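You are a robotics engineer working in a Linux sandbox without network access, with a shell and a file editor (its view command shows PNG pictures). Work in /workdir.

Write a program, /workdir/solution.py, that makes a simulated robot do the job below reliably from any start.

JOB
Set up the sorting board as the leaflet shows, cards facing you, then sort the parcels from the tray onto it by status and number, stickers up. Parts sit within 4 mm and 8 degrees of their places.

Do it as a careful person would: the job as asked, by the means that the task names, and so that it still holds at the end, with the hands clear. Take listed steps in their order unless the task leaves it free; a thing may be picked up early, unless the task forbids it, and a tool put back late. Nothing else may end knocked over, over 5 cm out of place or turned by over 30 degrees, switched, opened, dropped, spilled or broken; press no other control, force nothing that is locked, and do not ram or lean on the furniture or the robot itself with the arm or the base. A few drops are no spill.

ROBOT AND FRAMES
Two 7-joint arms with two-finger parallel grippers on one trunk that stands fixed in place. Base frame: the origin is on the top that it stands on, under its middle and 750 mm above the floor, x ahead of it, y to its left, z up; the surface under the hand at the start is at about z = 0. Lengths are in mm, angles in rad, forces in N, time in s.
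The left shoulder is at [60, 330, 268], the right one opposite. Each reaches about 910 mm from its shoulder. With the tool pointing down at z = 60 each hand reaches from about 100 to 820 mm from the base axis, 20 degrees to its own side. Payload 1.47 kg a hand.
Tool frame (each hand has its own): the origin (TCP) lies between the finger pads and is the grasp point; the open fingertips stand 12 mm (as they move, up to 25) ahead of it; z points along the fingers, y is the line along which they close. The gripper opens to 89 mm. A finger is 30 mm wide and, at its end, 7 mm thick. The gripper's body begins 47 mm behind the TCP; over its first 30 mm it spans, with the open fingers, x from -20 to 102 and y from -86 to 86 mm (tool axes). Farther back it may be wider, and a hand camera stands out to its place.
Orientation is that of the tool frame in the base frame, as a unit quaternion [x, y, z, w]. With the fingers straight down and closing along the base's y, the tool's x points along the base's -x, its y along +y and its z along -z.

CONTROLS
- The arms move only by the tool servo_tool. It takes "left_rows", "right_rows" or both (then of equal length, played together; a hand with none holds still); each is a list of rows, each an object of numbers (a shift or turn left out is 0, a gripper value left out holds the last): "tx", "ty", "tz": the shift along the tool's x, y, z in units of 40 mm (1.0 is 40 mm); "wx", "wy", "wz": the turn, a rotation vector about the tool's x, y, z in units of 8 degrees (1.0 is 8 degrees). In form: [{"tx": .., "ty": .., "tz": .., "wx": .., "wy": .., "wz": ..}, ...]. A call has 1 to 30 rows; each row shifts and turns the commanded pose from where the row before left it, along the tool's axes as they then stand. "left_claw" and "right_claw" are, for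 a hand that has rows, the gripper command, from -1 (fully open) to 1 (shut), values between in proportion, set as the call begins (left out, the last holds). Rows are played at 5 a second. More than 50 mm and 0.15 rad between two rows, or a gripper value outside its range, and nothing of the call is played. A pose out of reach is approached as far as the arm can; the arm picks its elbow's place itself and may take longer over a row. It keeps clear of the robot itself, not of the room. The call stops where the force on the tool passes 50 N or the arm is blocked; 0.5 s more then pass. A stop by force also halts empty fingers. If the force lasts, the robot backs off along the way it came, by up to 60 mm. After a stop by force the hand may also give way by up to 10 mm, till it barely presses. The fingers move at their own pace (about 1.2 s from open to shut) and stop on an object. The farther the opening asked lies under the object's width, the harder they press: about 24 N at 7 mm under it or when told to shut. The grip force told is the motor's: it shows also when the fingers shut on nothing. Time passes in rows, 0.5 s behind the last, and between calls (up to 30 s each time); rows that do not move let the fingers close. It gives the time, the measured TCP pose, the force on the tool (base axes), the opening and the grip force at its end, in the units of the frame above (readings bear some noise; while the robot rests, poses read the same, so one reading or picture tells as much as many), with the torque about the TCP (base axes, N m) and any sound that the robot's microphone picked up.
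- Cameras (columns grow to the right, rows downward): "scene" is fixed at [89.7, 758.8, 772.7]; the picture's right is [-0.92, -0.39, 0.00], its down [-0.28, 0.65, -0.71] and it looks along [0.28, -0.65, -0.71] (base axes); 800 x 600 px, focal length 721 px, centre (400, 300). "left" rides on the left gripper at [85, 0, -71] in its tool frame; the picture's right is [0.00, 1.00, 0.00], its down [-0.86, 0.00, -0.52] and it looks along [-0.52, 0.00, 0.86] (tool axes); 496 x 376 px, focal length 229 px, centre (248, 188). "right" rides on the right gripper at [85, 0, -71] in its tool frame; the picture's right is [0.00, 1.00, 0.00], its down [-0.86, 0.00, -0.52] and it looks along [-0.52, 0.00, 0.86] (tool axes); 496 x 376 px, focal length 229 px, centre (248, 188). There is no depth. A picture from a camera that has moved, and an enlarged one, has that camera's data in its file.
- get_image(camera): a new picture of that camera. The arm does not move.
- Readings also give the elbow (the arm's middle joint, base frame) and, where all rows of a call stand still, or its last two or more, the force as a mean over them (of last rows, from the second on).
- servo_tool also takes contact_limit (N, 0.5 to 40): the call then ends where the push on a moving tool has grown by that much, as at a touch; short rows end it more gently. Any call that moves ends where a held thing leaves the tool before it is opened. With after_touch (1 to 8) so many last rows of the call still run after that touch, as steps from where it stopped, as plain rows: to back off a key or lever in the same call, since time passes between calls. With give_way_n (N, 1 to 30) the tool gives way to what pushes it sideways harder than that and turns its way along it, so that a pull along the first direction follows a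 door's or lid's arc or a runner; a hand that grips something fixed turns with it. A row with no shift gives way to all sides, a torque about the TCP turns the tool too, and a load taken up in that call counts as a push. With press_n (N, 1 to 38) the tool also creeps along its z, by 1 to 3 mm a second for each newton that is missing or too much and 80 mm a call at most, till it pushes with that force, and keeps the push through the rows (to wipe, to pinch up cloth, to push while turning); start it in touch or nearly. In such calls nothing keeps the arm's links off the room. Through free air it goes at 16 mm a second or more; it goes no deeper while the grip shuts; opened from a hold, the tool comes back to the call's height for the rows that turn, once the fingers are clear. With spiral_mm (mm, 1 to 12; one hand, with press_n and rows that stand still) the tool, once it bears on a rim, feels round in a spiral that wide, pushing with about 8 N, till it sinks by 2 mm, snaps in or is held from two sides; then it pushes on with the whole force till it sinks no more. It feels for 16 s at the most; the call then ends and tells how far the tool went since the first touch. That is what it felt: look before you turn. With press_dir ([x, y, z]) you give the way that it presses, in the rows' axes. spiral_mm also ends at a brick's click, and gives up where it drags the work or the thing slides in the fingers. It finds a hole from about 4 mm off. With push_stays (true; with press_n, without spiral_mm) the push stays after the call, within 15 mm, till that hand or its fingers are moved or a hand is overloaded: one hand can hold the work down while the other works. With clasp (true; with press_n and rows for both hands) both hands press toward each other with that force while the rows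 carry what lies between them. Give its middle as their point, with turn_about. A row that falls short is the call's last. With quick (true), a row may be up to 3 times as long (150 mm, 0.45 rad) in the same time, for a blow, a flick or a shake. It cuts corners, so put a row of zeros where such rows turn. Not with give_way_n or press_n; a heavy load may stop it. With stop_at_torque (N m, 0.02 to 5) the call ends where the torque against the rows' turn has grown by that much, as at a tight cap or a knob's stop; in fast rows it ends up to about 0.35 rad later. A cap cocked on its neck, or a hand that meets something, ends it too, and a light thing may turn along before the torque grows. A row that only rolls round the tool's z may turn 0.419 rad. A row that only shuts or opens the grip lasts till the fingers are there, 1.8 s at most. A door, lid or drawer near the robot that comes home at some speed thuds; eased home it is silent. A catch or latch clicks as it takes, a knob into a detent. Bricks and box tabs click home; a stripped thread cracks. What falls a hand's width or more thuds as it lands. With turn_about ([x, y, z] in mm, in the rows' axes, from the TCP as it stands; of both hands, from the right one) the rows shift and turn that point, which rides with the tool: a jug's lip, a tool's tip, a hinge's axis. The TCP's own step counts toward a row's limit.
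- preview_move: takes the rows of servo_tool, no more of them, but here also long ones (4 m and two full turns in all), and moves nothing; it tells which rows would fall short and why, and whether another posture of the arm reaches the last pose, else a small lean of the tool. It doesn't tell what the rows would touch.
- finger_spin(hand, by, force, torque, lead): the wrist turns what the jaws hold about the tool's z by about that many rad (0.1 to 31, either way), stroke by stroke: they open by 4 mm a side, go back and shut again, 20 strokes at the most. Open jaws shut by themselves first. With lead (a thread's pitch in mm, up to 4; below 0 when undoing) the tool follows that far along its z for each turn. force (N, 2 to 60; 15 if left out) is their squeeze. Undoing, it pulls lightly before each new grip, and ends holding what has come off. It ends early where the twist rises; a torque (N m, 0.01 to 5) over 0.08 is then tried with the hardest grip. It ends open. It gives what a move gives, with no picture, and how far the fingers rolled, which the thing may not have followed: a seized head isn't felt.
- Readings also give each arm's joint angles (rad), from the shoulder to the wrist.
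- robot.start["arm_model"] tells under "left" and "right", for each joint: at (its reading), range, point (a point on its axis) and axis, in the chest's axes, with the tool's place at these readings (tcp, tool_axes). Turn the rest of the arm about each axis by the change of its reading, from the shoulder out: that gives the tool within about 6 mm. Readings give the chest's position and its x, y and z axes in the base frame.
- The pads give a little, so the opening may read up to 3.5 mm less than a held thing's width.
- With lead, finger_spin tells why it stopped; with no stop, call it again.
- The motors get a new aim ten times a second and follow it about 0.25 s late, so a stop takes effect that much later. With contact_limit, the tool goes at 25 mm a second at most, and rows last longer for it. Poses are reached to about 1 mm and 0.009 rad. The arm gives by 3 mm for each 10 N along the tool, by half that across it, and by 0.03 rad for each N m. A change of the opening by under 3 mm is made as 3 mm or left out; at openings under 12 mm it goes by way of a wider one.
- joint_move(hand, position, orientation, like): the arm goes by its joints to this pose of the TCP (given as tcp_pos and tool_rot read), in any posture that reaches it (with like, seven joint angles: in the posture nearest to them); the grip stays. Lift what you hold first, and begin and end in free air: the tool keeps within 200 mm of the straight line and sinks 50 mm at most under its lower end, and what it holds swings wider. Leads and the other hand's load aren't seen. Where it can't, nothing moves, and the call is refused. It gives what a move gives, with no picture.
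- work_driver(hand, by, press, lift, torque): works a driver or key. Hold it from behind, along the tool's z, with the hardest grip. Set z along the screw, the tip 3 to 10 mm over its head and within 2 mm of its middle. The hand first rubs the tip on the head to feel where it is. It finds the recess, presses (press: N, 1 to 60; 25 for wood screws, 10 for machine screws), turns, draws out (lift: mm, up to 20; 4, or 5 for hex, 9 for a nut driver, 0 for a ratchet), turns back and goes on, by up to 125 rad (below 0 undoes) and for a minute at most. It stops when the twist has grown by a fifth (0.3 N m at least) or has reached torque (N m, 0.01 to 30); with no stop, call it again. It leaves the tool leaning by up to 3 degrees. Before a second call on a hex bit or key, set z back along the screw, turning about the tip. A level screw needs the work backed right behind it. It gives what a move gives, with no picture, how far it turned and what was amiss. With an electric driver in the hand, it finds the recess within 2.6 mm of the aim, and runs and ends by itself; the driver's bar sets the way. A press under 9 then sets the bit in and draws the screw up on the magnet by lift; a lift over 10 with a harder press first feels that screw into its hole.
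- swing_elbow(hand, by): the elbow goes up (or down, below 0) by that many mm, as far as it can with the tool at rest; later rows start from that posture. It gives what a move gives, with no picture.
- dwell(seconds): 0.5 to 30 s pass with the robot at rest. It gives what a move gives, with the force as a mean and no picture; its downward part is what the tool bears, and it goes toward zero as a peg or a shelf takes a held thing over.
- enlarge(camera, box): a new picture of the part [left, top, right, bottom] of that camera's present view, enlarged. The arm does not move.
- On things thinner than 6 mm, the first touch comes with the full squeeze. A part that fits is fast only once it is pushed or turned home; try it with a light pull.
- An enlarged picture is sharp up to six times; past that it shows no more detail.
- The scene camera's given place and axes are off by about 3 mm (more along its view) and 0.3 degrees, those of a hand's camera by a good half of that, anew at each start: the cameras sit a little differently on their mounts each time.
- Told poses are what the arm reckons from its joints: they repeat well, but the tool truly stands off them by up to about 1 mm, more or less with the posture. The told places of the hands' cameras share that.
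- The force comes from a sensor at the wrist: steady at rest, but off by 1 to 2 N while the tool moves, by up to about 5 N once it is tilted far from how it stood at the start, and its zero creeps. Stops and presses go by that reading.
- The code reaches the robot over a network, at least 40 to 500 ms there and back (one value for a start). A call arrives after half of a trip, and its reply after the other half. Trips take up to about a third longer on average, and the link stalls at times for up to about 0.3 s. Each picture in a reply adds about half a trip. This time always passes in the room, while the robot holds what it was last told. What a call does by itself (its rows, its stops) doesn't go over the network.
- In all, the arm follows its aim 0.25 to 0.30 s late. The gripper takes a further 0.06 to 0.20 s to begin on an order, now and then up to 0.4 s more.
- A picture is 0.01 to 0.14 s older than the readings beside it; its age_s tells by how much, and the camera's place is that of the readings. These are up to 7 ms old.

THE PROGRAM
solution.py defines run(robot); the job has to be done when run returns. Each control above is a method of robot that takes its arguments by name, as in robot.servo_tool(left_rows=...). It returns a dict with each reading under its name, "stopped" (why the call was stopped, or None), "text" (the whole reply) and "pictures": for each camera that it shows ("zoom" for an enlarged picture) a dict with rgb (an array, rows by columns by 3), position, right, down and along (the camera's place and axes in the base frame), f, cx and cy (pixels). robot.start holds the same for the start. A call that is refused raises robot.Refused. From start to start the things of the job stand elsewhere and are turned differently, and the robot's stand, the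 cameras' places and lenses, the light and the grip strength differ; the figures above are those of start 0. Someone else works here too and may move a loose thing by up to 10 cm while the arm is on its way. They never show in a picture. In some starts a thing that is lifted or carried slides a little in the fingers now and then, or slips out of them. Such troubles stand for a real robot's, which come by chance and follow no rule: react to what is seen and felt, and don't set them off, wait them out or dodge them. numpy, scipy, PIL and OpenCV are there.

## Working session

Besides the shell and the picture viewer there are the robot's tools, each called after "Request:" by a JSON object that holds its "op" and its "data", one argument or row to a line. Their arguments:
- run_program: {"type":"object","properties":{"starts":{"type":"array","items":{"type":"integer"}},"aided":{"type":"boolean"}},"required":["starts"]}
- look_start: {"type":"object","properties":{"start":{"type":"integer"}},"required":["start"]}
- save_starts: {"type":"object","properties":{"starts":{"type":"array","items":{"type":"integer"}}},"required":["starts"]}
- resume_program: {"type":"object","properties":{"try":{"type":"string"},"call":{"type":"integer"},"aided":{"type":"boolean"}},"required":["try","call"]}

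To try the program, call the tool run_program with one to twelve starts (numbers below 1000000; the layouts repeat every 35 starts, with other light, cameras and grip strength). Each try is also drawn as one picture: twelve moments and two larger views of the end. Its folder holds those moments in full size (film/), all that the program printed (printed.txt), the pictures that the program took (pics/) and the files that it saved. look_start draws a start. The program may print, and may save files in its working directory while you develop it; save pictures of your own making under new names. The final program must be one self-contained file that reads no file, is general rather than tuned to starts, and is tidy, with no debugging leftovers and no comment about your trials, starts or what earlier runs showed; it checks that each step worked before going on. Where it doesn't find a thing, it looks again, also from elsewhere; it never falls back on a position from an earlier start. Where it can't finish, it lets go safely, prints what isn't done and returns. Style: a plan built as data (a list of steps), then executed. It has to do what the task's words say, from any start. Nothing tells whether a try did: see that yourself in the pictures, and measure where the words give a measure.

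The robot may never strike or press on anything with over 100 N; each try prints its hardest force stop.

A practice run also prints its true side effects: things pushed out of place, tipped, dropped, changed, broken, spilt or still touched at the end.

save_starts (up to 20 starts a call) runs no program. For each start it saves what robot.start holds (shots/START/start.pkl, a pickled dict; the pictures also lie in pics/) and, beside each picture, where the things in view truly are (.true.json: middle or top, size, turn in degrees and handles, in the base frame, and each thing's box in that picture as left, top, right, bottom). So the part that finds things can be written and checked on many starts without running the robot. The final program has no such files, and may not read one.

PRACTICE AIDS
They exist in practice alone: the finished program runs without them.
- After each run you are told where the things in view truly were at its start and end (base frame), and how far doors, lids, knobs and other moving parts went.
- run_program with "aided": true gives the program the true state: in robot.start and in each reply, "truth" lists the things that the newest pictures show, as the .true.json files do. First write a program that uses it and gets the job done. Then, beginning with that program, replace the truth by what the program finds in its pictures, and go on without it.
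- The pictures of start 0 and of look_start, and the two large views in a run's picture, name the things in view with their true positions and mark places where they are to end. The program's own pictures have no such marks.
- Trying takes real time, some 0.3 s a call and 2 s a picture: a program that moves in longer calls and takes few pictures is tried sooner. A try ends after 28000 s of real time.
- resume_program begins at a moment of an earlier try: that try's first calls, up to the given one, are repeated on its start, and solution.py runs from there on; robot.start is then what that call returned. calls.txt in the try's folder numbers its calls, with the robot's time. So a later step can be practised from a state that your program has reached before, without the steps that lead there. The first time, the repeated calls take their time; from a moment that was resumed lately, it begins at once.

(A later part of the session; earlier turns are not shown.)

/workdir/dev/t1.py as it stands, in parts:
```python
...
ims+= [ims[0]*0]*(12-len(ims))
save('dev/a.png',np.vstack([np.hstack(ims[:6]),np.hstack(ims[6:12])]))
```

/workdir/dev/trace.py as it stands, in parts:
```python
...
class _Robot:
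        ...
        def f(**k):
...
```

```bash
cd /workdir && grep -E "PRINT|inspect|END|camera_mount|search_board|TRUTH sorting" runs/011_start8/log.txt | cut -c1-190
```

```text
[0s c0 p0]    TRUTH sorting board 348.0 8.0 16.0 -88.0 0 430.0 320.0 32.0
[19s c9 p2]    search_board  -> <348.2 7.6 3.9 2.0 0.2 0.1>
[22s c12 p4]    search_board  -> <348.2 7.6 3.6 2.0 0.1 0.1>
[40s c24 p10]    camera_mount (, , , , , ) <348.2 7.6 3.6 2.0 0.1 0.1> -> <0.2 1.6 0.5 0.0 0.1 -0.0>
[64s c39 p16]    camera_mount (, , , , , ) <348.2 7.6 3.6 2.0 0.1 0.1> -> <-0.8 2.7 -2.7 -0.1 -0.2 0.2>
[110s c75 p25]    inspect divider 1 True <-0.4 0.4 44.6 0.2 -0.0 0.0> board <348.5 8.3 3.7 2.1 0.0 0.0> sticker 
[158s c112 p34]    inspect divider 2 True <0.1 0.0 44.0 0.1 0.0 0.0> board <348.1 8.1 3.1 2.1 0.0 0.0> sticker 
[210s c152 p43]    inspect divider 3 True <-1.1 0.7 44.3 -0.1 -0.0 0.0> board <347.6 8.4 3.4 2.1 0.0 0.0> sticker 
[253s c186 p52]    inspect divider 4 True <-0.7 -0.3 44.8 0.2 0.0 0.0> board <347.3 8.3 3.4 2.1 0.0 0.0> sticker 
[298s c223 p61]    inspect divider 5 True <-0.5 -0.3 44.7 0.1 -0.0 -0.0> board <347.0 8.4 3.3 2.2 0.0 0.0> sticker 
[311s c238 p72] PRINT yellow card: the yellow card has moved
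[374s c289 p91]    inspect yellow card False  board <348.2 7.5 3.5 2.1 0.0 0.0> sticker 
[374s c289 p91] PRINT yellow card: it doesn't sit in its place
[422s c325 p100]    inspect blue card False  board <347.6 7.7 3.0 2.1 0.0 0.0> sticker 
[422s c325 p100] PRINT blue card: it doesn't sit in its place
[493s c389 p129]    inspect blue card False  board <348.0 7.7 3.4 2.1 0.0 0.0> sticker 
[493s c389 p129] PRINT blue card: it doesn't sit in its place
[543s c428 p141]    inspect green card False  board <347.5 7.8 3.4 2.1 0.0 0.0> sticker 
[543s c428 p141] PRINT green card: it doesn't sit in its place
[582s c462 p159] PRINT green card: the green card isn't in the fingers as it was
[628s c497 p168]    inspect red card False  board <347.0 7.9 3.3 2.1 0.0 0.0> sticker 
[628s c497 p168] PRINT red card: it doesn't sit in its place
[680s c539 p181]    inspect red card True <4.6 -0.2 66.2 -0.1 -0.0 0.0> board <347.2 7.7 3.2 2.1 0.0 0.0> sticker 
[719s c569 p190]    inspect yellow parcel 1 True <1.5 -0.1 41.2 -0.1 -0.0 -0.0> board <346.6 6.8 3.5 2.0 0.0 0.0> sticker <-17.3 -1.3 0.0 -0.1 0.0 0.1>
[752s c595 p199]    inspect yellow parcel 2 True <1.1 0.3 34.4 0.1 -0.0 -0.0> board <346.9 7.0 3.2 2.0 0.0 0.0> sticker <-17.3 -0.5 0.0 1.4 0.0 -0.1>
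[786s c622 p208]    inspect yellow parcel 3 True <0.5 -0.4 47.1 -0.1 0.0 0.0> board <346.7 7.3 2.9 2.0 0.0 0.0> sticker <-17.3 -1.1 0.0 1.0 0.0 -0.1>
[820s c648 p217]    inspect blue parcel 1 True <0.5 -0.2 39.6 -0.0 0.0 -0.0> board <346.7 6.6 3.5 2.0 0.0 0.0> sticker <-17.3 -1.0 -0.0 -3.5 -0.0 -0.2>
[854s c673 p226]    inspect blue parcel 2 True <1.1 -0.1 33.0 0.3 0.0 0.0> board <347.1 7.0 3.6 2.0 0.0 0.0> sticker <-17.3 -1.1 -0.0 -2.2 -0.0 -0.0>
[896s c703 p235]    inspect blue parcel 3 True <0.7 -0.4 45.5 -0.2 -0.0 0.0> board <346.6 7.0 2.8 2.0 0.0 0.0> sticker <-17.3 -1.1 0.0 -2.7 0.0 0.2>
[932s c730 p244]    inspect green parcel 1 True <0.1 -0.0 37.5 0.0 -0.0 -0.0> board <346.4 7.0 3.9 2.0 0.0 0.0> sticker <-17.3 -1.1 0.0 0.3 0.0 -0.0>
[969s c756 p253]    inspect green parcel 2 True <1.1 0.8 30.9 -0.1 -0.0 0.0> board <346.9 6.9 3.6 2.0 0.0 0.0> sticker <-17.3 -1.5 0.0 -2.9 0.0 0.1>
[1006s c783 p262]    inspect green parcel 3 True <1.4 -0.4 42.8 0.2 -0.0 -0.0> board <346.9 6.9 3.8 2.0 0.0 0.0> sticker <-17.3 -1.1 0.0 -3.6 0.0 0.0>
[1031s c797 p266]    TRUTH sorting board 350.0 -13.0 16.0 -92.0 0 430.0 320.0 32.0
[1041s c809 p271]    inspect red parcel 1 False  board <345.5 6.8 1.1 2.8 0.0 0.0> sticker <-17.3 -0.9 0.0 3.1 0.1 -1.6>
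[1041s c809 p271] PRINT red parcel 1: it doesn't sit in its place
[1100s c864 p305] PRINT red parcel 1: no red parcel 1 is to be seen
[1118s c878 p309] PRINT red parcel 2: the fingers met something
[1134s c891 p313] PRINT red parcel 2: the fingers met something
[1142s c897 p313] END real 1374.14 cpu 49.91
```

View /workdir/runs/011_start8/film.png

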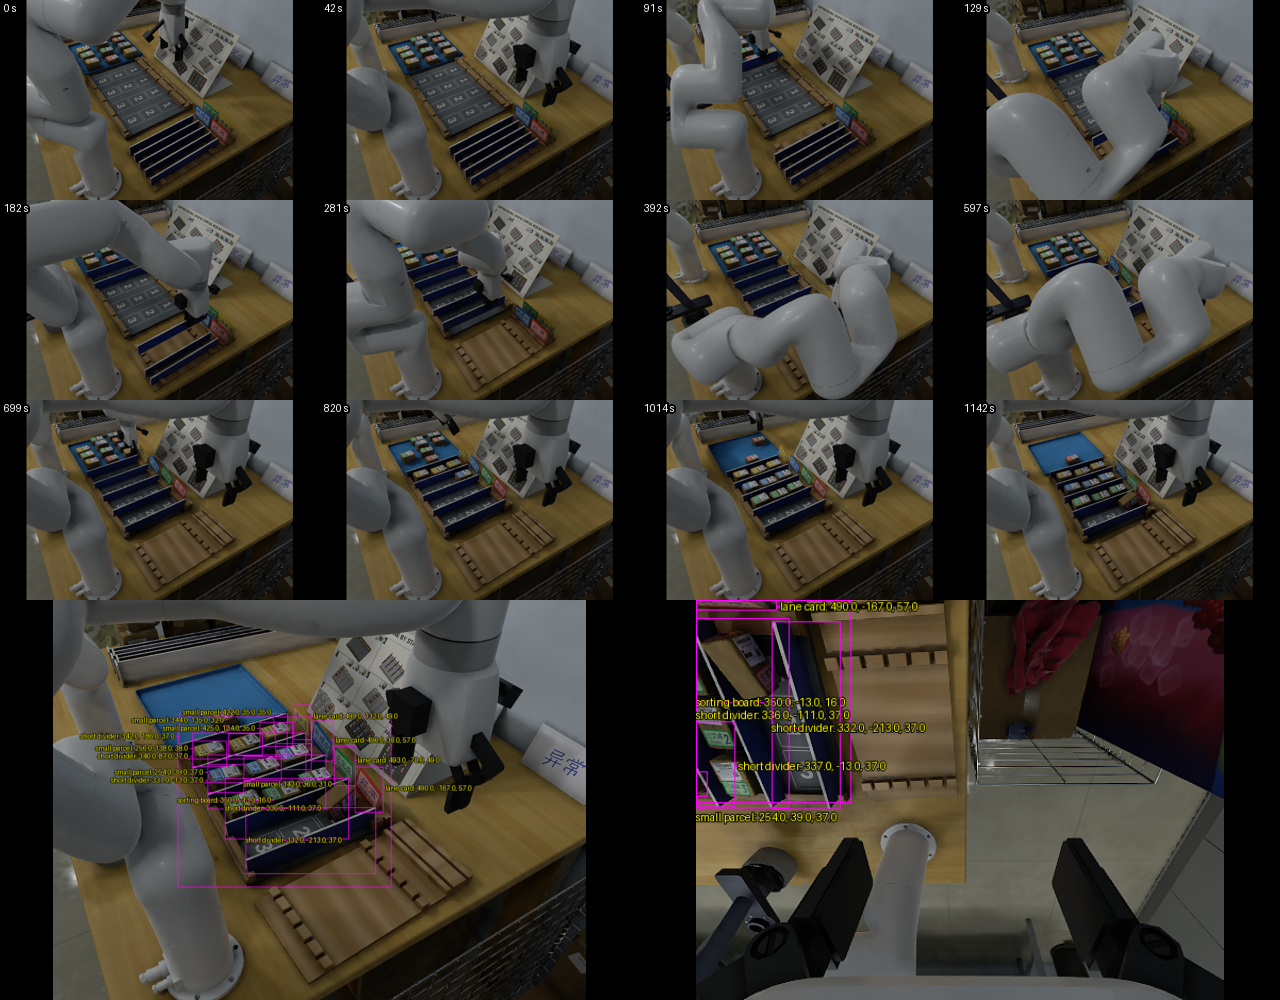

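```bash
cd /workdir; L=runs/011_start8/log.txt; awk '/>> put  divider 2/,/>> put  divider 3/' $L | sed 's/ q \[[^]]*\]//; s/the force on the tool changed.*//' | cut -c1-200; awk '/>> put  red parcel 1/,/PRINT/' $L | head -42 | tail -28| sed 's/the force on the tool changed.*//' | cut -c1-260
```

```text
[110s c75 p25] >> put  divider 2
[115s c76 p25]       . s r 15  <351.9 -331.2 380.3 0.2 -24.2 -0.1> F [ 0.5 -0.2  0.2] w 88.70 right joints allow a turn about the tool's z of: [4.363, -4.363]
[115s c79 p28]    fit <321.4 -311.3 53.0 3.0 0.0 0.0> -> (<321.7 -311.6 54.1 2.9 -0.0 0.0>, ([ 3  3 24 24]))
[115s c79 p28]    find  divider -> <321.7 -311.6 54.1 2.9 -0.0 0.0>
[115s c79 p28]    choose_grip  divider <321.7 -311.6 54.1 2.9 -0.0 0.0> (<-11.8 100.0 57.0 0.0 0.0 0.0>, <-11.8 100.0 57.0 180.0 0.0 0.0>) -> (right, <58.0 0.0 0.0 0.0 0.0 0.0>, <-11.8 100.0 57.0 0.0 
[118s c80 p28]       . s r 8  <379.8 -308.3 124.7 3.0 -0.2 -0.1> F [ 0.2 -0.1 -0.1] w 88.70 right joints allow a turn about the tool's z of: [2.793, -4.014]
[119s c81 p28]       . s r 2  <379.3 -308.1 108.9 3.0 0.2 0.2> F [0.6 0.1 0.2] w 88.70 right joints allow a turn about the tool's z of: [2.793, -4.014]
[119s c82 p29]    fit <321.7 -311.6 54.1 2.9 -0.0 0.0> -> (<322.7 -311.7 54.1 3.0 -0.1 0.0>, ([ 3  3 24 24]))
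[121s c83 p29]       . s r 1 {'right_claw': 0.46} <379.5 -308.1 109.0 3.0 0.1 0.3> F [ 0.6  0.4 -0.1] w 23.90 right joints allow a turn about the tool's z of: [2.793, -4.014]
[122s c84 p29]       . s r 2  <381.0 -309.0 89.6 3.0 -0.1 -0.5> F [ 0.  -0.1  0.3] w 23.90 right joints allow a turn about the tool's z of: [2.793, -4.014]
[123s c85 p29]       . s r 2  <381.0 -308.8 88.7 3.0 -0.0 0.2> F [ 0.5 -0.2 -0.2] w 23.90 right joints allow a turn about the tool's z of: [2.793, -4.014]
[126s c86 p29]       . s r 8 {'contact_limit': 6} <379.8 -308.6 54.5 3.0 -0.0 0.2> F [0.5 0.  0.1] w 23.90 right joints allow a turn about the tool's z of: [2.793, -4.014]
[127s c87 p29]       . s r 1 {'right_claw': 1.0} <379.7 -308.6 54.4 3.0 0.1 0.2> F [0.5 0.  0.2] w 4.40 right joints allow a turn about the tool's z of: [2.793, -4.014]
[127s c87 p29]    TRUTH lane card 527.0 -292.0 43.0 -87.0 0 80.0 5.0 70.0
[127s c87 p29]    TRUTH lane card 531.0 -380.0 43.0 -87.0 0 80.0 5.0 70.0
[129s c88 p29]       . s r 6  <379.7 -308.4 140.6 3.0 0.1 0.2> F [ 0.4 -0.1 -0.1] w 4.40 right joints allow a turn about the tool's z of: [2.967, -4.014]
[129s c88 p29]    TRUTH short divider 322.0 -311.0 117.0 -87.0 0 5.0 278.0 45.0
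[129s c88 p29]    pick  divider <321.7 -311.6 54.1 2.9 -0.0 0.0> <58.0 0.0 0.0 0.0 0.0 0.0> -> <-57.1 -0.1 -0.5 -0.0 -0.2 -0.2>
[133s c89 p29]       . s r 16  <391.7 109.8 139.6 1.9 -0.0 0.1> F [0.7 0.  0.2] w 4.40 right joints allow a turn about the tool's z of: [1.571, -4.538]
[133s c89 p29]    TRUTH short divider 334.0 108.0 116.0 -88.0 0 5.0 278.0 45.0
[133s c90 p30]    fit <348.5 8.3 0.0 2.1 0.0 0.0> -> (<348.6 8.0 3.4 2.2 -0.0 0.0>, ([46 34 59 51], [ 3  0 23 22]))
[133s c90 p30]    track_board   -> True
[133s c91 p31]    fit <334.6 107.8 139.1 1.9 -0.2 -0.1> -> (<335.1 108.5 127.0 2.2 -0.1 -0.1>, ([ 3  0 15 12]))
[133s c91 p31]    in_hand  divider <-57.1 -0.1 -0.5 -0.0 -0.2 -0.2> -> <-56.6 0.6 -12.6 0.3 -0.1 -0.2>
[134s c92 p31]       . s r 3  <386.6 108.9 86.4 1.9 -0.0 0.2> F [0.3 0.3 0.1] w 4.40 right joints allow a turn about the tool's z of: [1.396, -4.712]
[134s c92 p31]    TRUTH short divider 329.0 107.0 63.0 -88.0 0 5.0 278.0 45.0
[136s c93 p31]       . s r 2  <386.7 108.9 86.2 2.1 -0.1 -0.5> F [0.6 0.1 0. ] w 4.40 right joints allow a turn about the tool's z of: [1.396, -4.712]
[136s c93 p31]    TRUTH short divider 329.0 107.0 62.0 -88.0 1 5.0 278.0 45.0
[137s c94 p31]       . s r 2  <386.7 108.9 86.0 1.5 -0.0 0.2> F [ 0.3  0.3 -0.2] w 4.40 right joints allow a turn about the tool's z of: [1.396, -4.712]
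[137s c94 p31]    TRUTH short divider 329.0 108.0 62.0 -88.0 0 5.0 278.0 45.0
[138s c95 p31]       . s r 2  <386.4 108.0 86.8 1.9 -0.0 0.2> F [0.4 0.2 0. ] w 4.40 right joints allow a turn about the tool's z of: [1.396, -4.538]
[138s c95 p31]    TRUTH short divider 329.0 106.0 63.0 -88.0 0 5.0 278.0 45.0
[139s c96 p31]       . s r 2  <386.7 109.0 85.9 1.9 0.3 -0.2> F [ 0.3 -0.1 -0.1] w 4.40 right joints allow a turn about the tool's z of: [1.396, -4.538]
[139s c96 p31]    TRUTH short divider 329.0 107.0 62.0 -88.0 0 5.0 278.0 45.0
[140s c97 p31]       . s r 2  <387.1 108.8 81.6 1.9 -0.5 -0.1> F [0.3 0.1 0. ] w 4.40 right joints allow a turn about the tool's z of: [1.396, -4.712]
[140s c97 p31]    TRUTH short divider 330.0 107.0 57.0 -88.0 1 5.0 278.0 45.0
[141s c98 p31]       . s r 2  <386.1 108.2 81.4 1.9 -0.0 0.2> F [0.8 0.  0. ] w 4.40 right joints allow a turn about the tool's z of: [1.396, -4.712]
[141s c98 p31]    TRUTH short divider 329.0 106.0 58.0 -88.0 0 5.0 278.0 45.0
[142s c99 p31]       . s r 2  <387.1 108.8 81.3 1.9 0.3 -0.2> F [ 0.2  0.1 -0.1] w 4.40 right joints allow a turn about the tool's z of: [1.396, -4.712]
[142s c99 p31]    TRUTH short divider 330.0 107.0 58.0 -88.0 0 5.0 278.0 45.0
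[143s c100 p31]       . s r 2  <386.9 108.7 81.4 1.9 -0.0 0.2> F [ 0.3  0.  -0.3] w 4.40 right joints allow a turn about the tool's z of: [1.396, -4.712]
[144s c101 p31]       . s r 2  <387.0 108.7 81.3 1.9 -0.0 0.2> F [ 0.3  0.1 -0.2] w 4.40 right joints allow a turn about the tool's z of: [1.396, -4.712]
[146s c102 p31]       . s r 6 {'contact_limit': 6} <386.0 108.9 72.6 1.9 -0.1 -0.5> F [0.3 0.2 0. ] w 4.40 right joints allow a turn about the tool's z of: [1.396, -4.712]
[146s c102 p31]    TRUTH short divider 329.0 107.0 49.0 -88.0 1 5.0 278.0 45.0
[147s c103 p31]       . s r 4 {'contact_limit': 6} <390.2 108.4 72.4 1.9 -0.0 0.2> F [0.5 0.  0.1] w 4.40 right joints allow a turn about the tool's z of: [1.396, -4.538]
[147s c103 p31]    TRUTH short divider 333.0 107.0 49.0 -88.0 0 5.0 278.0 45.0
[149s c104 p31]       . s r 5 {'contact_limit': 6} <390.6 109.1 65.0 1.9 -0.0 0.2> F [0.8 0.1 0. ] w 4.40 right joints allow a turn about the tool's z of: [1.396, -4.538]
[149s c104 p31]    TRUTH short divider 333.0 107.0 41.0 -88.0 0 5.0 278.0 45.0
[151s c105 p31]       . s r 9 {'contact_limit': 4} <390.1 109.4 60.3 2.1 0.1 -0.5> F [0.4 0.  0.6] w 4.40 right joints allow a turn about the tool's z of: [1.396, -4.538] stopped in row 7 (right hand)
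[151s c105 p31]    TRUTH short divider 333.0 107.0 37.0 -88.0 1 5.0 278.0 45.0
[152s c106 p31]       . s r 1 {'right_claw': 0.5} <390.0 109.4 60.2 2.1 0.1 -0.5> F [ 0.5 -0.1 -0.1] w 22.00 right joints allow a turn about the tool's z of: [1.396, -4.538]
[152s c106 p31]    TRUTH short divider 333.0 107.0 37.0 -88.0 0 5.0 278.0 45.0
[154s c107 p31]       . s r 4  <390.2 109.2 124.9 2.1 0.1 -0.5> F [ 0.4  0.2 -0.1] w 22.00 right joints allow a turn about the tool's z of: [1.571, -4.712]
[156s c108 p31]       . s r 1 {'right_claw': -1.0} <390.1 109.1 124.7 1.7 0.0 -0.5> F [ 0.7  0.4 -0.1] w 88.70 right joints allow a turn about the tool's z of: [1.571, -4.712]
[158s c109 p31]       . s r 7  <284.1 106.7 299.9 0.1 -24.2 -0.1> F [0.7 0.1 0.1] w 88.70 right joints allow a turn about the tool's z of: [1.396, -4.887]
[158s c111 p33]    fit <348.6 8.0 0.0 2.2 0.0 0.0> -> (<348.1 8.1 3.1 2.1 -0.1 -0.1>, ([45 35 54 54], [ 3  3 24 24]))
[158s c111 p33]    track_board   -> True
[158s c112 p34]    fit <332.5 107.6 60.1 2.1 0.0 0.0> -> (<332.6 107.6 59.1 2.3 0.0 0.0>, ([ 3  3 24 24]))
[158s c112 p34]    inspect divider 2 True <0.1 0.0 44.0 0.1 0.0 0.0> board <348.1 8.1 3.1 2.1 0.0 0.0> sticker 
[158s c112 p34] >> put  divider 3
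[1025s c796 p266]    pick  red parcel 1 <458.4 449.5 41.5 1.4 0.0 -0.0> <0.0 0.0 -3.0 0.0 0.0 0.0> -> <-0.3 0.2 2.9 -0.0 -0.0 -0.1>
[1031s c797 p266]       . s l 22  <425.7 -140.8 130.2 1.9 0.2 0.0> F [ 0.1  1.3 -0.9] w 49.20 q [ 1.4  0.6 -0.6  1.6  0.4  1.1  0.7] left joints allow a turn about the tool's z of: [4.189, -2.618]
[1031s c797 p266]    TRUTH lane card 490.0 -167.0 57.0 -91.0 12 80.0 5.0 70.0
[1031s c797 p266]    TRUTH lane card 493.0 -70.0 49.0 -92.0 0 80.0 5.0 70.0
[1031s c797 p266]    TRUTH lane card 496.0 30.0 57.0 -91.0 12 80.0 5.0 70.0
[1031s c797 p266]    TRUTH lane card 499.0 132.0 49.0 -92.0 0 80.0 5.0 70.0
[1031s c797 p266]    TRUTH short divider 332.0 -213.0 37.0 -92.0 0 5.0 278.0 45.0
[1031s c797 p266]    TRUTH short divider 335.0 -113.0 37.0 -92.0 0 5.0 278.0 45.0
[1031s c797 p266]    TRUTH short divider 337.0 -13.0 37.0 -92.0 0 5.0 278.0 45.0
[1031s c797 p266]    TRUTH short divider 340.0 87.0 37.0 -92.0 0 5.0 278.0 45.0
[1031s c797 p266]    TRUTH short divider 342.0 186.0 37.0 -92.0 0 5.0 278.0 45.0
[1031s c797 p266]    TRUTH small parcel 254.0 39.0 37.0 -92.0 0 51.0 68.0 46.0
[1031s c797 p266]    TRUTH small parcel 256.0 138.0 38.0 -92.0 0 49.0 67.0 48.0
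[1031s c797 p266]    TRUTH small parcel 342.0 36.0 31.0 -91.0 0 48.0 75.0 34.0
[1031s c797 p266]    TRUTH small parcel 344.0 135.0 32.0 -92.0 0 53.0 74.0 36.0
[1031s c797 p266]    TRUTH small parcel 422.0 35.0 35.0 -92.0 0 52.0 71.0 41.0
[1031s c797 p266]    TRUTH small parcel 425.0 134.0 35.0 -91.0 0 50.0 70.0 43.0
[1031s c797 p266]    TRUTH sorting board 350.0 -13.0 16.0 -92.0 0 430.0 320.0 32.0
[1031s c798 p267]    fit <346.9 6.9 0.0 2.0 0.0 0.0> -> (<346.2 7.1 -0.0 2.8 0.4 0.4>, ([3 2 1 2], [0 0 0 0], [0 0 1 0], [0 0 2 7], [0 0 1 0], [0 0 2 2], [0 3 0 0]))
[1031s c798 p267]    track_board   -> True
[1031s c799 p268]    fit <407.7 -142.0 133.1 3.4 0.2 -0.1> -> (<404.7 -142.4 132.1 5.0 -2.2 -1.7>, ([10  9  5  5]))
[1031s c799 p268]    in_hand  red parcel 1 <-0.3 0.2 2.9 -0.0 -0.0 -0.1> -> <-3.8 0.0 2.6 0.0 -2.5 0.0>
[1033s c800 p268]       . s l 2  <429.2 -138.5 96.8 3.0 2.8 0.1> F [ 0.1  1.2 -0.6] w 49.20 q [ 1.3  0.7 -0.6  1.6  0.4  1.   0.7] left joints allow a turn about the tool's z of: [4.538, -2.618]
[1034s c801 p268]       . s l 10 {'contact_limit': 5} <429.2 -139.2 96.1 3.0 2.8 0.1> F [ 0.   1.3 -0.7] w 49.20 q [ 1.3  0.7 -0.6  1.6  0.4  1.   0.7] left joints allow a turn about the tool's z of: [4.538, -2.618] stopped in row 3 (left hand): 
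[1036s c802 p268]       . s l 30 {'contact_limit': 4} <429.3 -139.0 96.3 3.0 2.4 -0.1> F [-0.2  1.4  0. ] w 49.20 q [ 1.3  0.7 -0.6  1.6  0.4  1.   0.7] left joints allow a turn about the tool's z of: [4.538, -2.618] stopped in row 4 (left hand): 
[1036s c802 p268]    TRUTH short divider 336.0 -113.0 36.0 -92.0 0 5.0 278.0 45.0
[1037s c803 p268]       . s l 1 {'left_claw': -0.33} <429.2 -138.8 95.9 3.0 2.4 -0.1> F [ 0.   1.5 -0.7] w 59.30 q [ 1.3  0.7 -0.6  1.6  0.4  1.   0.7] left joints allow a turn about the tool's z of: [4.538, -2.618]
[1037s c803 p268]    TRUTH short divider 336.0 -111.0 37.0 -92.0 6 5.0 278.0 45.0
```

```bash
cd /workdir && L=runs/011_start8/log.txt; awk '/>> put  blue card/,/PRINT/' $L | head -48 | sed 's/ q \[[^]]*\]//; s/the force on the tool changed.*//; s/[a-z]* joints allow[^]]*\]//' | grep -v "s r 2 " | cut -c1-170; ls runs/011_start8/pics | sed -n 60,72p | tr '\n' ' '; cat > dev/pics.py <<'E'
import sys,glob,cv2,numpy as np
# usage: pics.py run cols idx... (idx = picture count p in the log)
d=sys.argv[1]; cols=int(sys.argv[2]); fs=[f for f in sorted(glob.glob(f'runs/{d}/pics/*.png')) if not f.split('/')[-1].startswith('000')]
ims=[]
for i in sys.argv[3:]:
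    im=cv2.resize(cv2.imread(fs[int(i)-1]),(496,376)); im=(255*(im/255.)**.75).astype(np.uint8); cv2.putText(im,i,(4,18),0,.6,(0,255,255),2); ims.append(im)
ims+=[ims[0]*0]*(-len(ims)%cols)
cv2.imwrite('dev/a.png',np.vstack([np.hstack(ims[i:i+cols]) for i in range(0,len(ims),cols)]))
E
python3 dev/pics.py 011_start8 4 29 30 31 95 96 97 100 183 184 185 186 187
```

```text
[378s c291 p91] >> put  blue card
[381s c292 p91]       . s r 14  <351.0 -332.6 379.9 -0.0 -24.0 -0.0> F [ 0.1 -0.1 -0.2] w 88.70 
[381s c295 p94]    fit <487.8 -292.6 78.0 93.3 0.0 0.0> -> (<488.2 -292.4 77.8 93.3 0.0 -0.0>, ([ 3  3 21 24]))
[381s c295 p94]    find  blue card -> <488.2 -292.4 77.8 93.3 0.0 -0.0>
[381s c295 p94]    choose_grip  blue card <488.2 -292.4 77.8 93.3 0.0 -0.0> (<145.0 50.0 82.0 90.0 0.0 0.0>) -> (right, <0.0 0.0 0.0 0.0 0.0 0.0>, <145.0 50.0 82.0 90.0 0
[386s c296 p94]       . s r 16  <488.1 -291.4 132.8 93.2 0.2 0.0> F [ 0.4 -0.2 -0.3] w 88.70 
[386s c297 p95]    fit <488.2 -292.4 77.8 93.3 0.0 -0.0> -> (<489.2 -293.4 78.3 93.2 0.0 -0.0>, ([ 3  3 24 24]))
[388s c298 p95]       . s r 1 {'right_claw': 0.46} <488.0 -291.5 132.8 93.2 0.2 0.0> F [ 0.5 -0.2 -0.2] w 23.90 
[392s c300 p95]       . s r 9 {'contact_limit': 6} <489.6 -293.0 77.6 93.3 -0.4 -0.1> F [ 0.1 -0.1 -0.2] w 23.90 
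[394s c302 p95]       . s r 1 {'right_claw': 1.0} <489.3 -294.1 78.7 93.3 0.1 0.2> F [ 0.2 -0.2 -0.1] w 4.80 
[396s c303 p95]       . s r 6  <488.9 -293.8 165.5 93.3 0.1 0.1> F [ 0.  -0.2 -0.2] w 4.80 
[396s c303 p95]    TRUTH lane card 489.0 -293.0 130.0 -87.0 0 80.0 5.0 70.0
[396s c303 p95]    pick  blue card <488.2 -292.4 77.8 93.3 0.0 -0.0> <0.0 0.0 0.0 0.0 0.0 0.0> -> <0.7 0.0 -0.4 -0.2 -0.1 -0.3>
[399s c304 p95]       . s r 14  <492.3 62.3 163.5 91.9 0.3 0.2> F [ 0.  -0.3  0.2] w 4.80 
[399s c304 p95]    TRUTH lane card 492.0 63.0 128.0 -88.0 0 80.0 5.0 70.0
[399s c305 p96]    TRUTH lane card 492.0 62.0 128.0 -88.0 0 80.0 5.0 70.0
[399s c305 p96]    fit <348.2 7.5 0.0 2.1 0.0 0.0> -> (<348.1 7.6 3.2 2.1 0.1 0.2>, ([28 27 14 49], [0 0 0 0], [ 3  0 14 14], [ 3  0 19 19], [ 0  2 19 20], [ 0  2 14 10])
[399s c305 p96]    track_board   -> True
[399s c306 p97]    fit <492.2 63.0 163.1 91.8 0.3 -0.1> -> (<492.8 56.6 156.9 92.1 5.2 -0.1>, ([ 3  3 18 18]))
[399s c306 p97]    in_hand  blue card <0.7 0.0 -0.4 -0.2 -0.1 -0.3> -> <-5.6 -0.3 -6.6 0.1 4.9 -0.3>
[401s c307 p97]       . s r 3  <490.9 68.7 111.8 91.9 0.2 0.0> F [ 0.   0.3 -0.3] w 4.80 
[401s c307 p97]    TRUTH lane card 491.0 69.0 76.0 -88.0 0 80.0 5.0 70.0
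[403s c309 p97]    TRUTH lane card 490.0 69.0 75.0 -88.0 1 80.0 5.0 70.0
[404s c310 p97]    TRUTH lane card 491.0 69.0 75.0 -88.0 0 80.0 5.0 70.0
[407s c312 p97]    TRUTH lane card 491.0 69.0 71.0 -88.0 0 80.0 5.0 70.0
[408s c313 p97]    TRUTH lane card 491.0 70.0 71.0 -88.0 0 80.0 5.0 70.0
[409s c314 p97]    TRUTH lane card 490.0 69.0 71.0 -88.0 0 80.0 5.0 70.0
[413s c317 p97]       . s r 9 {'contact_limit': 6} <490.7 68.8 100.1 91.9 -0.5 0.3> F [ 0.4 -0.4  0.6] w 4.80  stopped in row 7 (right hand): 
[413s c317 p97]    TRUTH lane card 491.0 70.0 65.0 -88.0 1 80.0 5.0 70.0
[414s c318 p97]       . s r 15 {'contact_limit': 4} <490.5 69.3 100.6 91.9 0.2 0.2> F [ 0.4 -0.8  0.6] w 4.80  stopped in row 3 (right hand): 
[414s c318 p97]    TRUTH lane card 491.0 70.0 65.0 -88.0 0 80.0 5.0 70.0
[415s c319 p97]       . s r 1 {'right_claw': 0.49} <490.3 68.5 100.4 91.9 0.2 0.2> F [ 0.3 -0.1 -0.3] w 22.80 
[415s c319 p97]    TRUTH lane card 491.0 63.0 57.0 -88.0 12 80.0 5.0 70.0
[418s c321 p97]       . s r 1 {'right_claw': -1.0} <490.5 69.0 125.3 91.9 0.2 0.2> F [ 0.3  0.  -0.2] w 88.70 
[422s c322 p97]       . s r 16  <442.0 62.1 300.4 -0.1 -23.9 0.6> F [-0.1 -0.1 -0.3] w 88.70 
[422s c324 p99]    fit <348.1 7.6 0.0 2.1 0.0 0.0> -> (<347.6 7.7 3.0 2.1 -0.0 -0.0>, ([45 37 55 54], [ 3  3 16 18], [ 3  3 23 24], [ 3  3 24 24], [ 3  3 13 13], [0 0 0 0
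096_zoom.png 097_zoom.json 097_zoom.png 100_zoom.json 100_zoom.png 110_right.json 110_right.png 111_zoom.json 111_zoom.png 133_zoom.json 133_zoom.png 134_zoom.json 134_zoom.png 
```

View /workdir/dev/a.png

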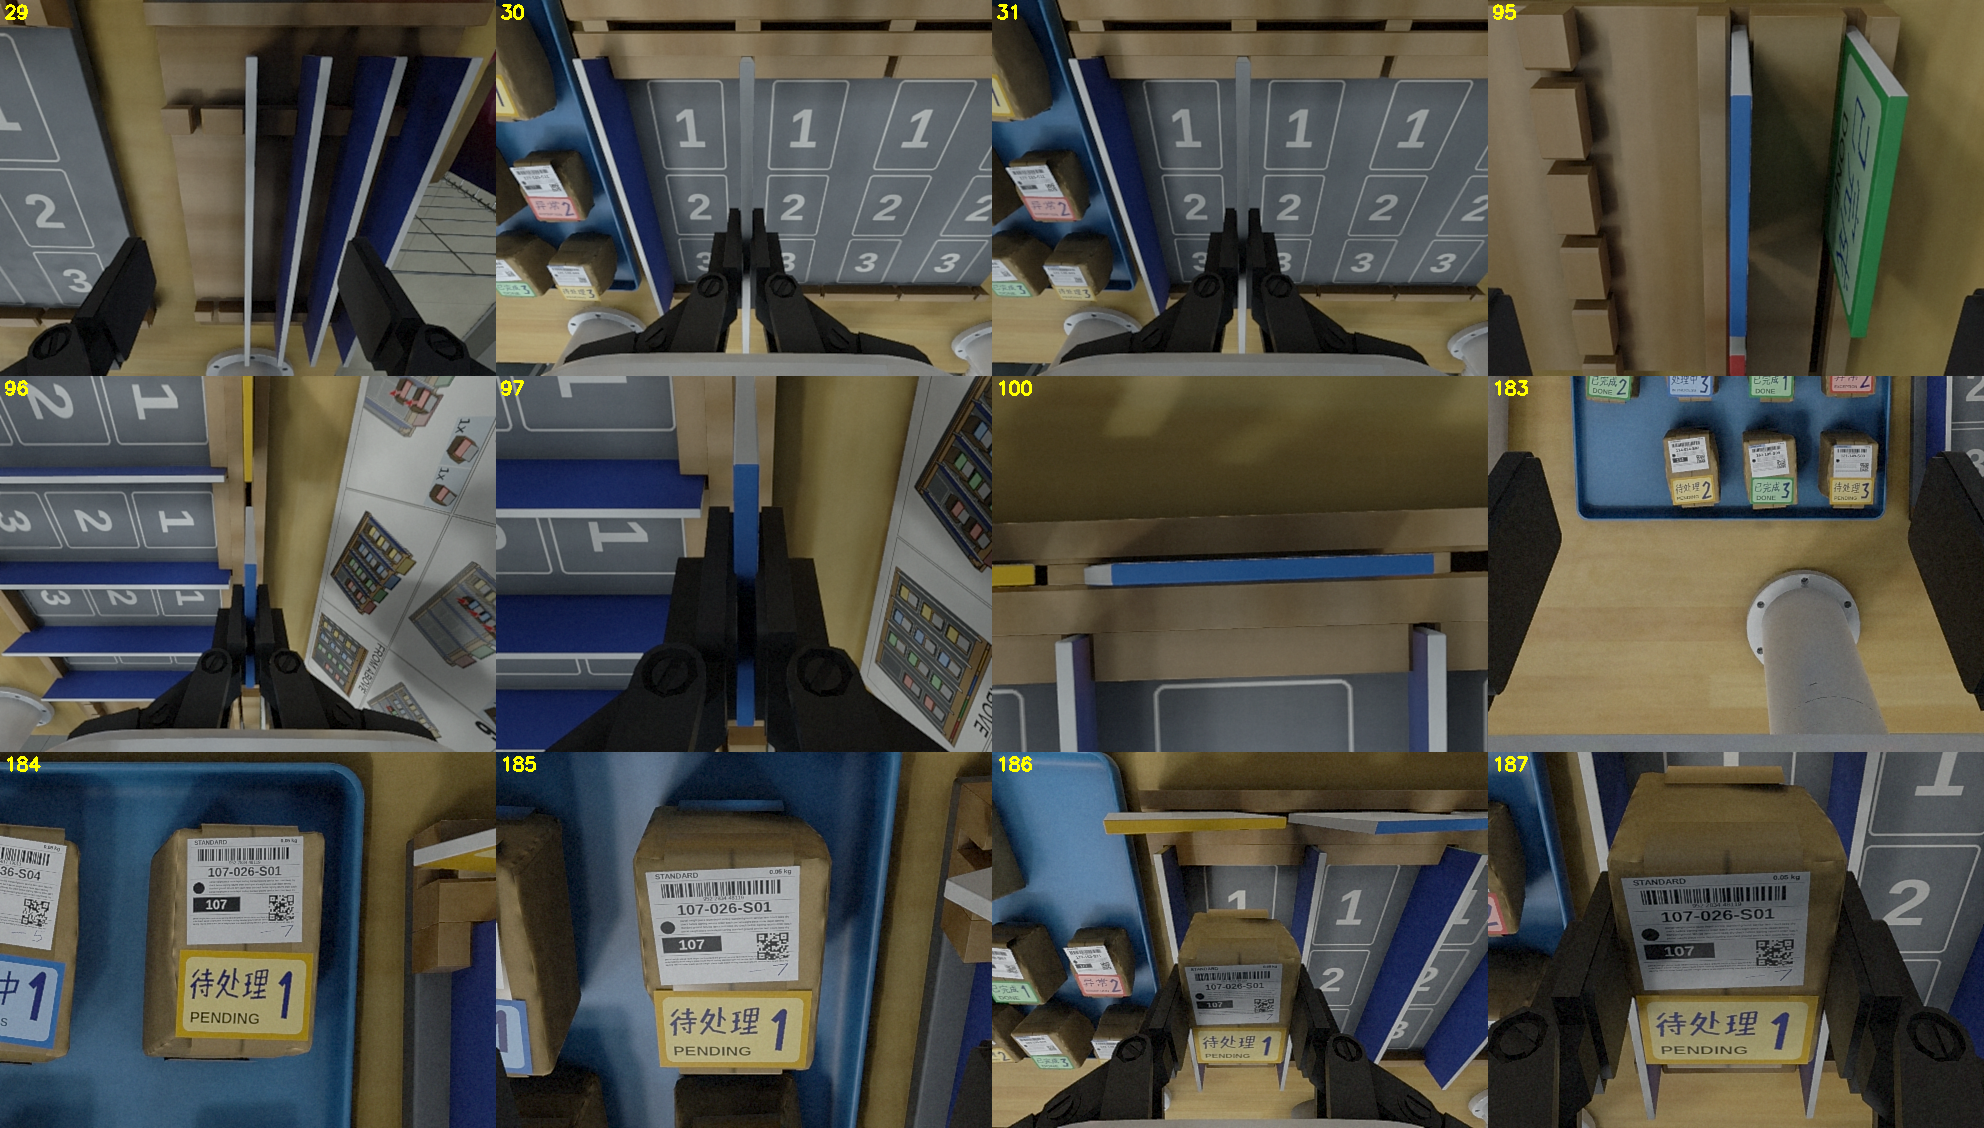

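```bash
cd /workdir && ls -l --time-style=full-iso runs/011_start8/pics/*.png | awk '{print substr($7,4,8), substr($9,22)}' | sed -n 28,42p | tr '\n' ';'; ls runs/011_start8; head -c 600 runs/011_start8/calls.txt; L=runs/011_start8/log.txt; echo; grep -B3 "yellow card has moved" $L | cut -c1-150;  grep -A3 -E "inspect" $L | head -0; awk '/>> put  red parcel 2/,/PRINT/' $L | head -12 | sed 's/ q \[[^]]*\]//; s/[a-z]* joints allow[^]]*\]//' | cut -c1-200; grep -B2 "inspect yellow card" $L | cut -c1-150; python3 dev/pics.py 011_start8 4 72 91 267 309
```

```text
00:00.00 092_zoom.png;00:00.00 095_zoom.png;00:00.00 096_zoom.png;00:00.00 097_zoom.png;00:00.00 100_zoom.png;00:00.00 110_right.png;00:00.00 111_zoom.png;00:00.00 133_zoom.png;00:00.00 134_zoom.png;00:00.00 135_zoom.png;00:00.00 141_zoom.png;00:00.00 142_zoom.png;00:00.00 143_zoom.png;00:00.00 147_zoom.png;00:00.00 156_right.png;calls.txt
film
film.png
log.txt
pics
printed.txt
solution.py
1 1.4 s servo_tool
2 6.8 s servo_tool
3 7.7 s joint_move
4 9.0 s servo_tool
5 14.4 s servo_tool
6 15.3 s joint_move
7 18.8 s servo_tool
8 18.9 s enlarge
9 19.1 s enlarge
10 22.5 s servo_tool
11 22.7 s enlarge
12 22.9 s enlarge
13 27.5 s servo_tool
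14 27.6 s get_image
15 30.6 s servo_tool
16 30.7 s get_image
17 32.2 s servo_tool
18 32.4 s get_image
19 35.3 s servo_tool
20 35.5 s get_image
21 38.4 s servo_tool
22 38.5 s get_image
23 40.1 s servo_tool
24 40.2 s get_image
25 42.5 s servo_tool
26 46.5 s servo_tool
27 48.0 s joint_move
28 51.3 s servo_tool
29 51.4 s get_image
30 54.3 s servo_tool
31
[306s c236 p71]    choose_grip  yellow card <593.0 -118.4 122.6 91.8 -0.0 0.0> (<145.0 150.0 82.0 90.0 0.0 0.0>) -> (right, <0.0 0.0 0.0 0.0 0.0 0.0>,
[311s c237 p71]       . s r 16  <593.5 -120.3 177.3 91.6 -0.1 0.1> F [ 0.5  0.1 -0.1] w 88.30 q [ 2.6 -0.7 -2.   1.6 -0.7  1.3 -0.8] right joints allo
[311s c238 p72]    fit <593.0 -118.4 122.6 91.8 -0.0 0.0> -> (<595.9 -124.9 122.6 93.6 -0.0 0.0>, ([1 0 4 1]))
[311s c238 p72] PRINT yellow card: the yellow card has moved
[1104s c866 p305] >> put  red parcel 2
[1106s c867 p305]       . s r 7  <349.5 -449.3 360.2 -0.1 -0.1 -0.2> F [-0.3 -0.7  0. ] w 88.70 
[1107s c868 p305]       . j r 0  <350.4 -449.8 360.0 -0.2 -0.0 -0.2> F [ 0.  -0.2  0.4] w 88.70
[1108s c869 p305]       . s l 5  <351.6 406.6 381.3 0.1 -24.0 -0.0> F [0.4 0.7 0.1] w 88.70 
[1108s c872 p308]    fit <339.7 293.9 46.0 0.0 0.0 0.0> -> (<338.2 290.7 33.7 0.3 -0.1 -0.1>, ([10 10  5  5]))
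[1108s c872 p308]    find  red parcel 2 -> <355.5 290.8 33.8 0.3 -0.1 -0.1>
[1108s c872 p308]    choose_grip  red parcel 2 <355.5 290.8 33.8 0.3 -0.1 -0.1> (<-12.0 -150.0 41.8 0.0 0.0 0.0>) -> (left, <0.0 0.0 -3.0 0.0 0.0 0.0>, <-12.0 -150.0 41.8 0.0 0.0 0.0>)
[1112s c873 p308]       . s l 9  <354.5 291.5 124.2 0.2 -0.0 0.1> F [ 0.3  1.6 -0.2] w 88.70 
[1113s c874 p308]       . s l 2  <355.9 290.6 86.3 0.2 0.2 -0.3> F [ 0.   1.4 -0.7] w 88.70 
[1113s c875 p309]    fit <336.8 291.3 33.7 0.3 -0.1 -0.1> -> (<338.9 291.2 36.4 0.1 -0.0 -0.1>, ([10 10  5  5]))
[1115s c876 p309]       . s l 1 {'left_claw': -0.57} <355.8 290.7 86.2 0.2 0.1 -0.3> F [ 0.   1.3 -0.8] w 69.90 
[1116s c877 p309]       . s l 2  <355.9 290.6 68.1 0.2 -0.2 0.1> F [ 0.4  1.4 -0.5] w 69.90 
[374s c288 p90]    track_board   -> True
[374s c289 p91]    fit <487.6 162.8 85.5 92.1 0.0 0.0> -> (<487.9 155.9 81.5 92.3 -0.0 0.0>, ([ 3  3 24 24]))
[374s c289 p91]    inspect yellow card False  board <348.2 7.5 3.5 2.1 0.0 0.0> sticker 
```

View /workdir/dev/a.png

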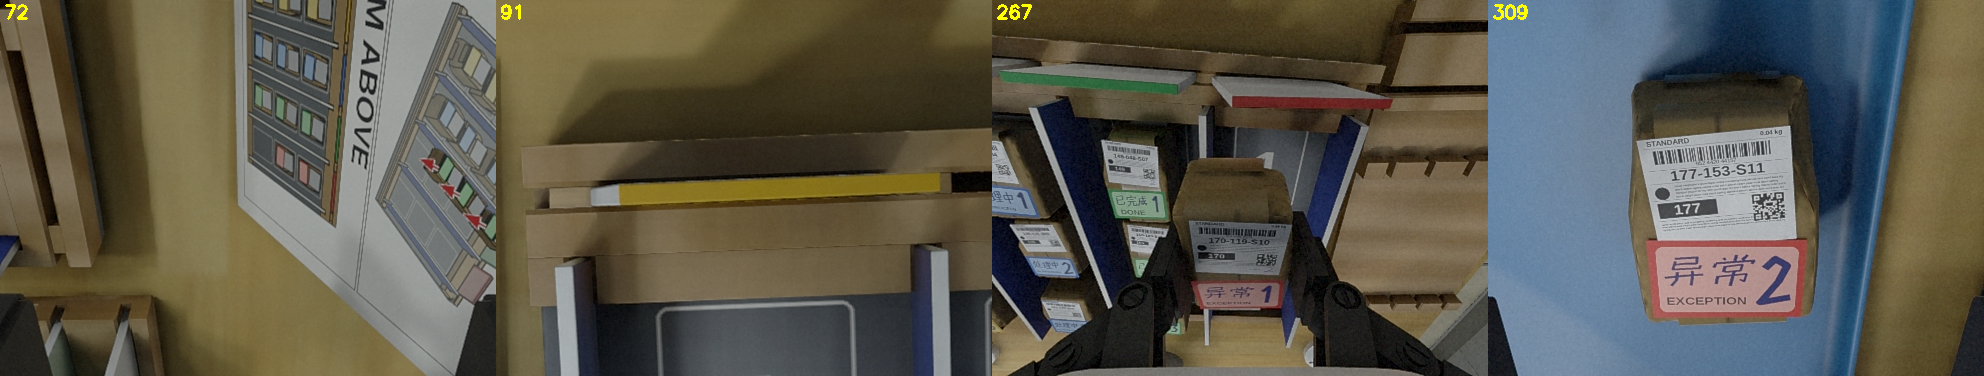

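```bash
cd /workdir && L=runs/011_start8/log.txt; grep -B3 "fingers met" $L | sed 's/ q \[[^]]*\]//; s/[a-z]* joints allow[^]]*\]//' | cut -c1-130; grep -E "in_hand" $L | cut -c1-140; python3 dev/pics.py 011_start8 4 196 205 214 223 232 241 250 259 194 203 212 221 230 239 248 257
```

```text
[1115s c876 p309]       . s l 1 {'left_claw': -0.57} <355.8 290.7 86.2 0.2 0.1 -0.3> F [ 0.   1.3 -0.8] w 69.90 
[1116s c877 p309]       . s l 2  <355.9 290.6 68.1 0.2 -0.2 0.1> F [ 0.4  1.4 -0.5] w 69.90 
[1118s c878 p309]       . s l 8 {'contact_limit': 6} <356.4 291.9 35.6 0.2 0.0 -0.5> F [0.  2.1 0.6] w 69.90  stopped in row 8 (le
[1118s c878 p309] PRINT red parcel 2: the fingers met something
--
[1130s c889 p313]       . s l 1 {'left_claw': -0.57} <355.3 291.7 87.3 0.2 -0.0 0.5> F [ 0.5  1.6 -0.3] w 69.90 
[1131s c890 p313]       . s l 2  <357.0 290.7 69.0 0.2 0.3 0.1> F [ 0.   1.4 -0.6] w 69.90 
[1134s c891 p313]       . s l 9 {'contact_limit': 6} <356.7 290.6 36.1 -0.3 0.3 -0.1> F [-0.4  1.9  2.2] w 69.90  stopped in row 9
[1134s c891 p313] PRINT red parcel 2: the fingers met something
[86s c54 p22]    in_hand  divider <-58.2 0.1 0.2 -0.1 -0.2 0.3> -> <-57.0 0.6 -9.1 0.1 1.2 0.3>
[133s c91 p31]    in_hand  divider <-57.1 -0.1 -0.5 -0.0 -0.2 -0.2> -> <-56.6 0.6 -12.6 0.3 -0.1 -0.2>
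[186s c131 p40]    in_hand  divider <-58.1 -0.2 0.3 0.1 -0.0 -0.1> -> <-56.4 0.2 -2.6 0.2 5.3 -0.1>
[231s c168 p49]    in_hand  divider <-58.4 -0.8 0.1 0.1 -0.0 -0.0> -> <-57.1 0.4 -11.6 0.3 -0.4 -0.0>
[273s c202 p58]    in_hand  divider <-57.8 0.7 -0.2 -0.3 0.1 -0.0> -> <-56.4 0.5 -3.3 0.2 2.1 -0.0>
[350s c270 p88]    in_hand  yellow card <-0.4 0.5 0.4 0.1 0.3 0.1> -> <-5.6 -0.7 -5.0 0.1 4.5 0.1>
[399s c306 p97]    in_hand  blue card <0.7 0.0 -0.4 -0.2 -0.1 -0.3> -> <-5.6 -0.3 -6.6 0.1 4.9 -0.3>
[470s c370 p126]    in_hand  blue card <-0.3 -0.4 -0.4 0.3 0.2 0.1> -> <-0.2 -0.3 0.4 0.3 -9.9 0.1>
[520s c409 p138]    in_hand  green card <-0.1 -0.1 0.2 -0.2 -0.3 -0.2> -> <-6.7 -0.3 -6.5 0.1 4.5 -0.2>
[606s c478 p165]    in_hand  red card <-0.4 -0.1 -0.3 -0.2 0.0 -0.2> -> <-6.8 -0.2 -7.4 0.2 5.0 -0.2>
[656s c520 p178]    in_hand  red card <-0.4 0.9 0.1 0.1 0.1 -0.3> -> <-0.1 -0.5 0.9 0.3 -9.3 -0.3>
[706s c559 p187]    in_hand  yellow parcel 1 <-0.1 -0.7 2.7 -0.1 -0.0 0.1> -> <-0.2 0.0 2.8 0.0 0.1 0.0>
[740s c585 p196]    in_hand  yellow parcel 2 <-1.1 0.4 2.9 -0.2 -7.0 -0.1> -> <-1.2 0.0 3.3 0.0 -7.0 0.0>
[774s c612 p205]    in_hand  yellow parcel 3 <-0.4 0.2 2.9 0.3 -7.1 -0.1> -> <-0.2 0.0 3.4 0.0 -7.3 0.0>
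[807s c638 p214]    in_hand  blue parcel 1 <-0.6 -0.7 2.2 -0.0 0.3 -0.3> -> <-0.3 0.0 2.7 0.0 0.3 0.0>
[841s c663 p223]    in_hand  blue parcel 2 <-0.6 -0.4 3.1 0.1 -0.2 -0.0> -> <-0.9 0.0 3.6 0.0 -0.2 0.0>
[882s c692 p232]    in_hand  blue parcel 3 <0.0 0.1 2.9 0.2 0.4 0.1> -> <-0.7 0.0 2.5 0.0 0.6 0.0>
[918s c719 p241]    in_hand  green parcel 1 <0.6 -0.4 2.7 0.1 0.3 -0.1> -> <0.6 0.0 2.6 0.0 0.7 0.0>
[956s c746 p250]    in_hand  green parcel 2 <-0.4 -0.2 2.3 0.2 0.2 0.1> -> <-0.7 0.0 2.1 0.0 0.4 0.0>
[993s c773 p259]    in_hand  green parcel 3 <-0.7 -0.1 2.5 -0.0 -6.7 -0.0> -> <-0.3 0.0 3.1 0.0 -6.6 0.0>
[1031s c799 p268]    in_hand  red parcel 1 <-0.3 0.2 2.9 -0.0 -0.0 -0.1> -> <-3.8 0.0 2.6 0.0 -2.5 0.0>
```

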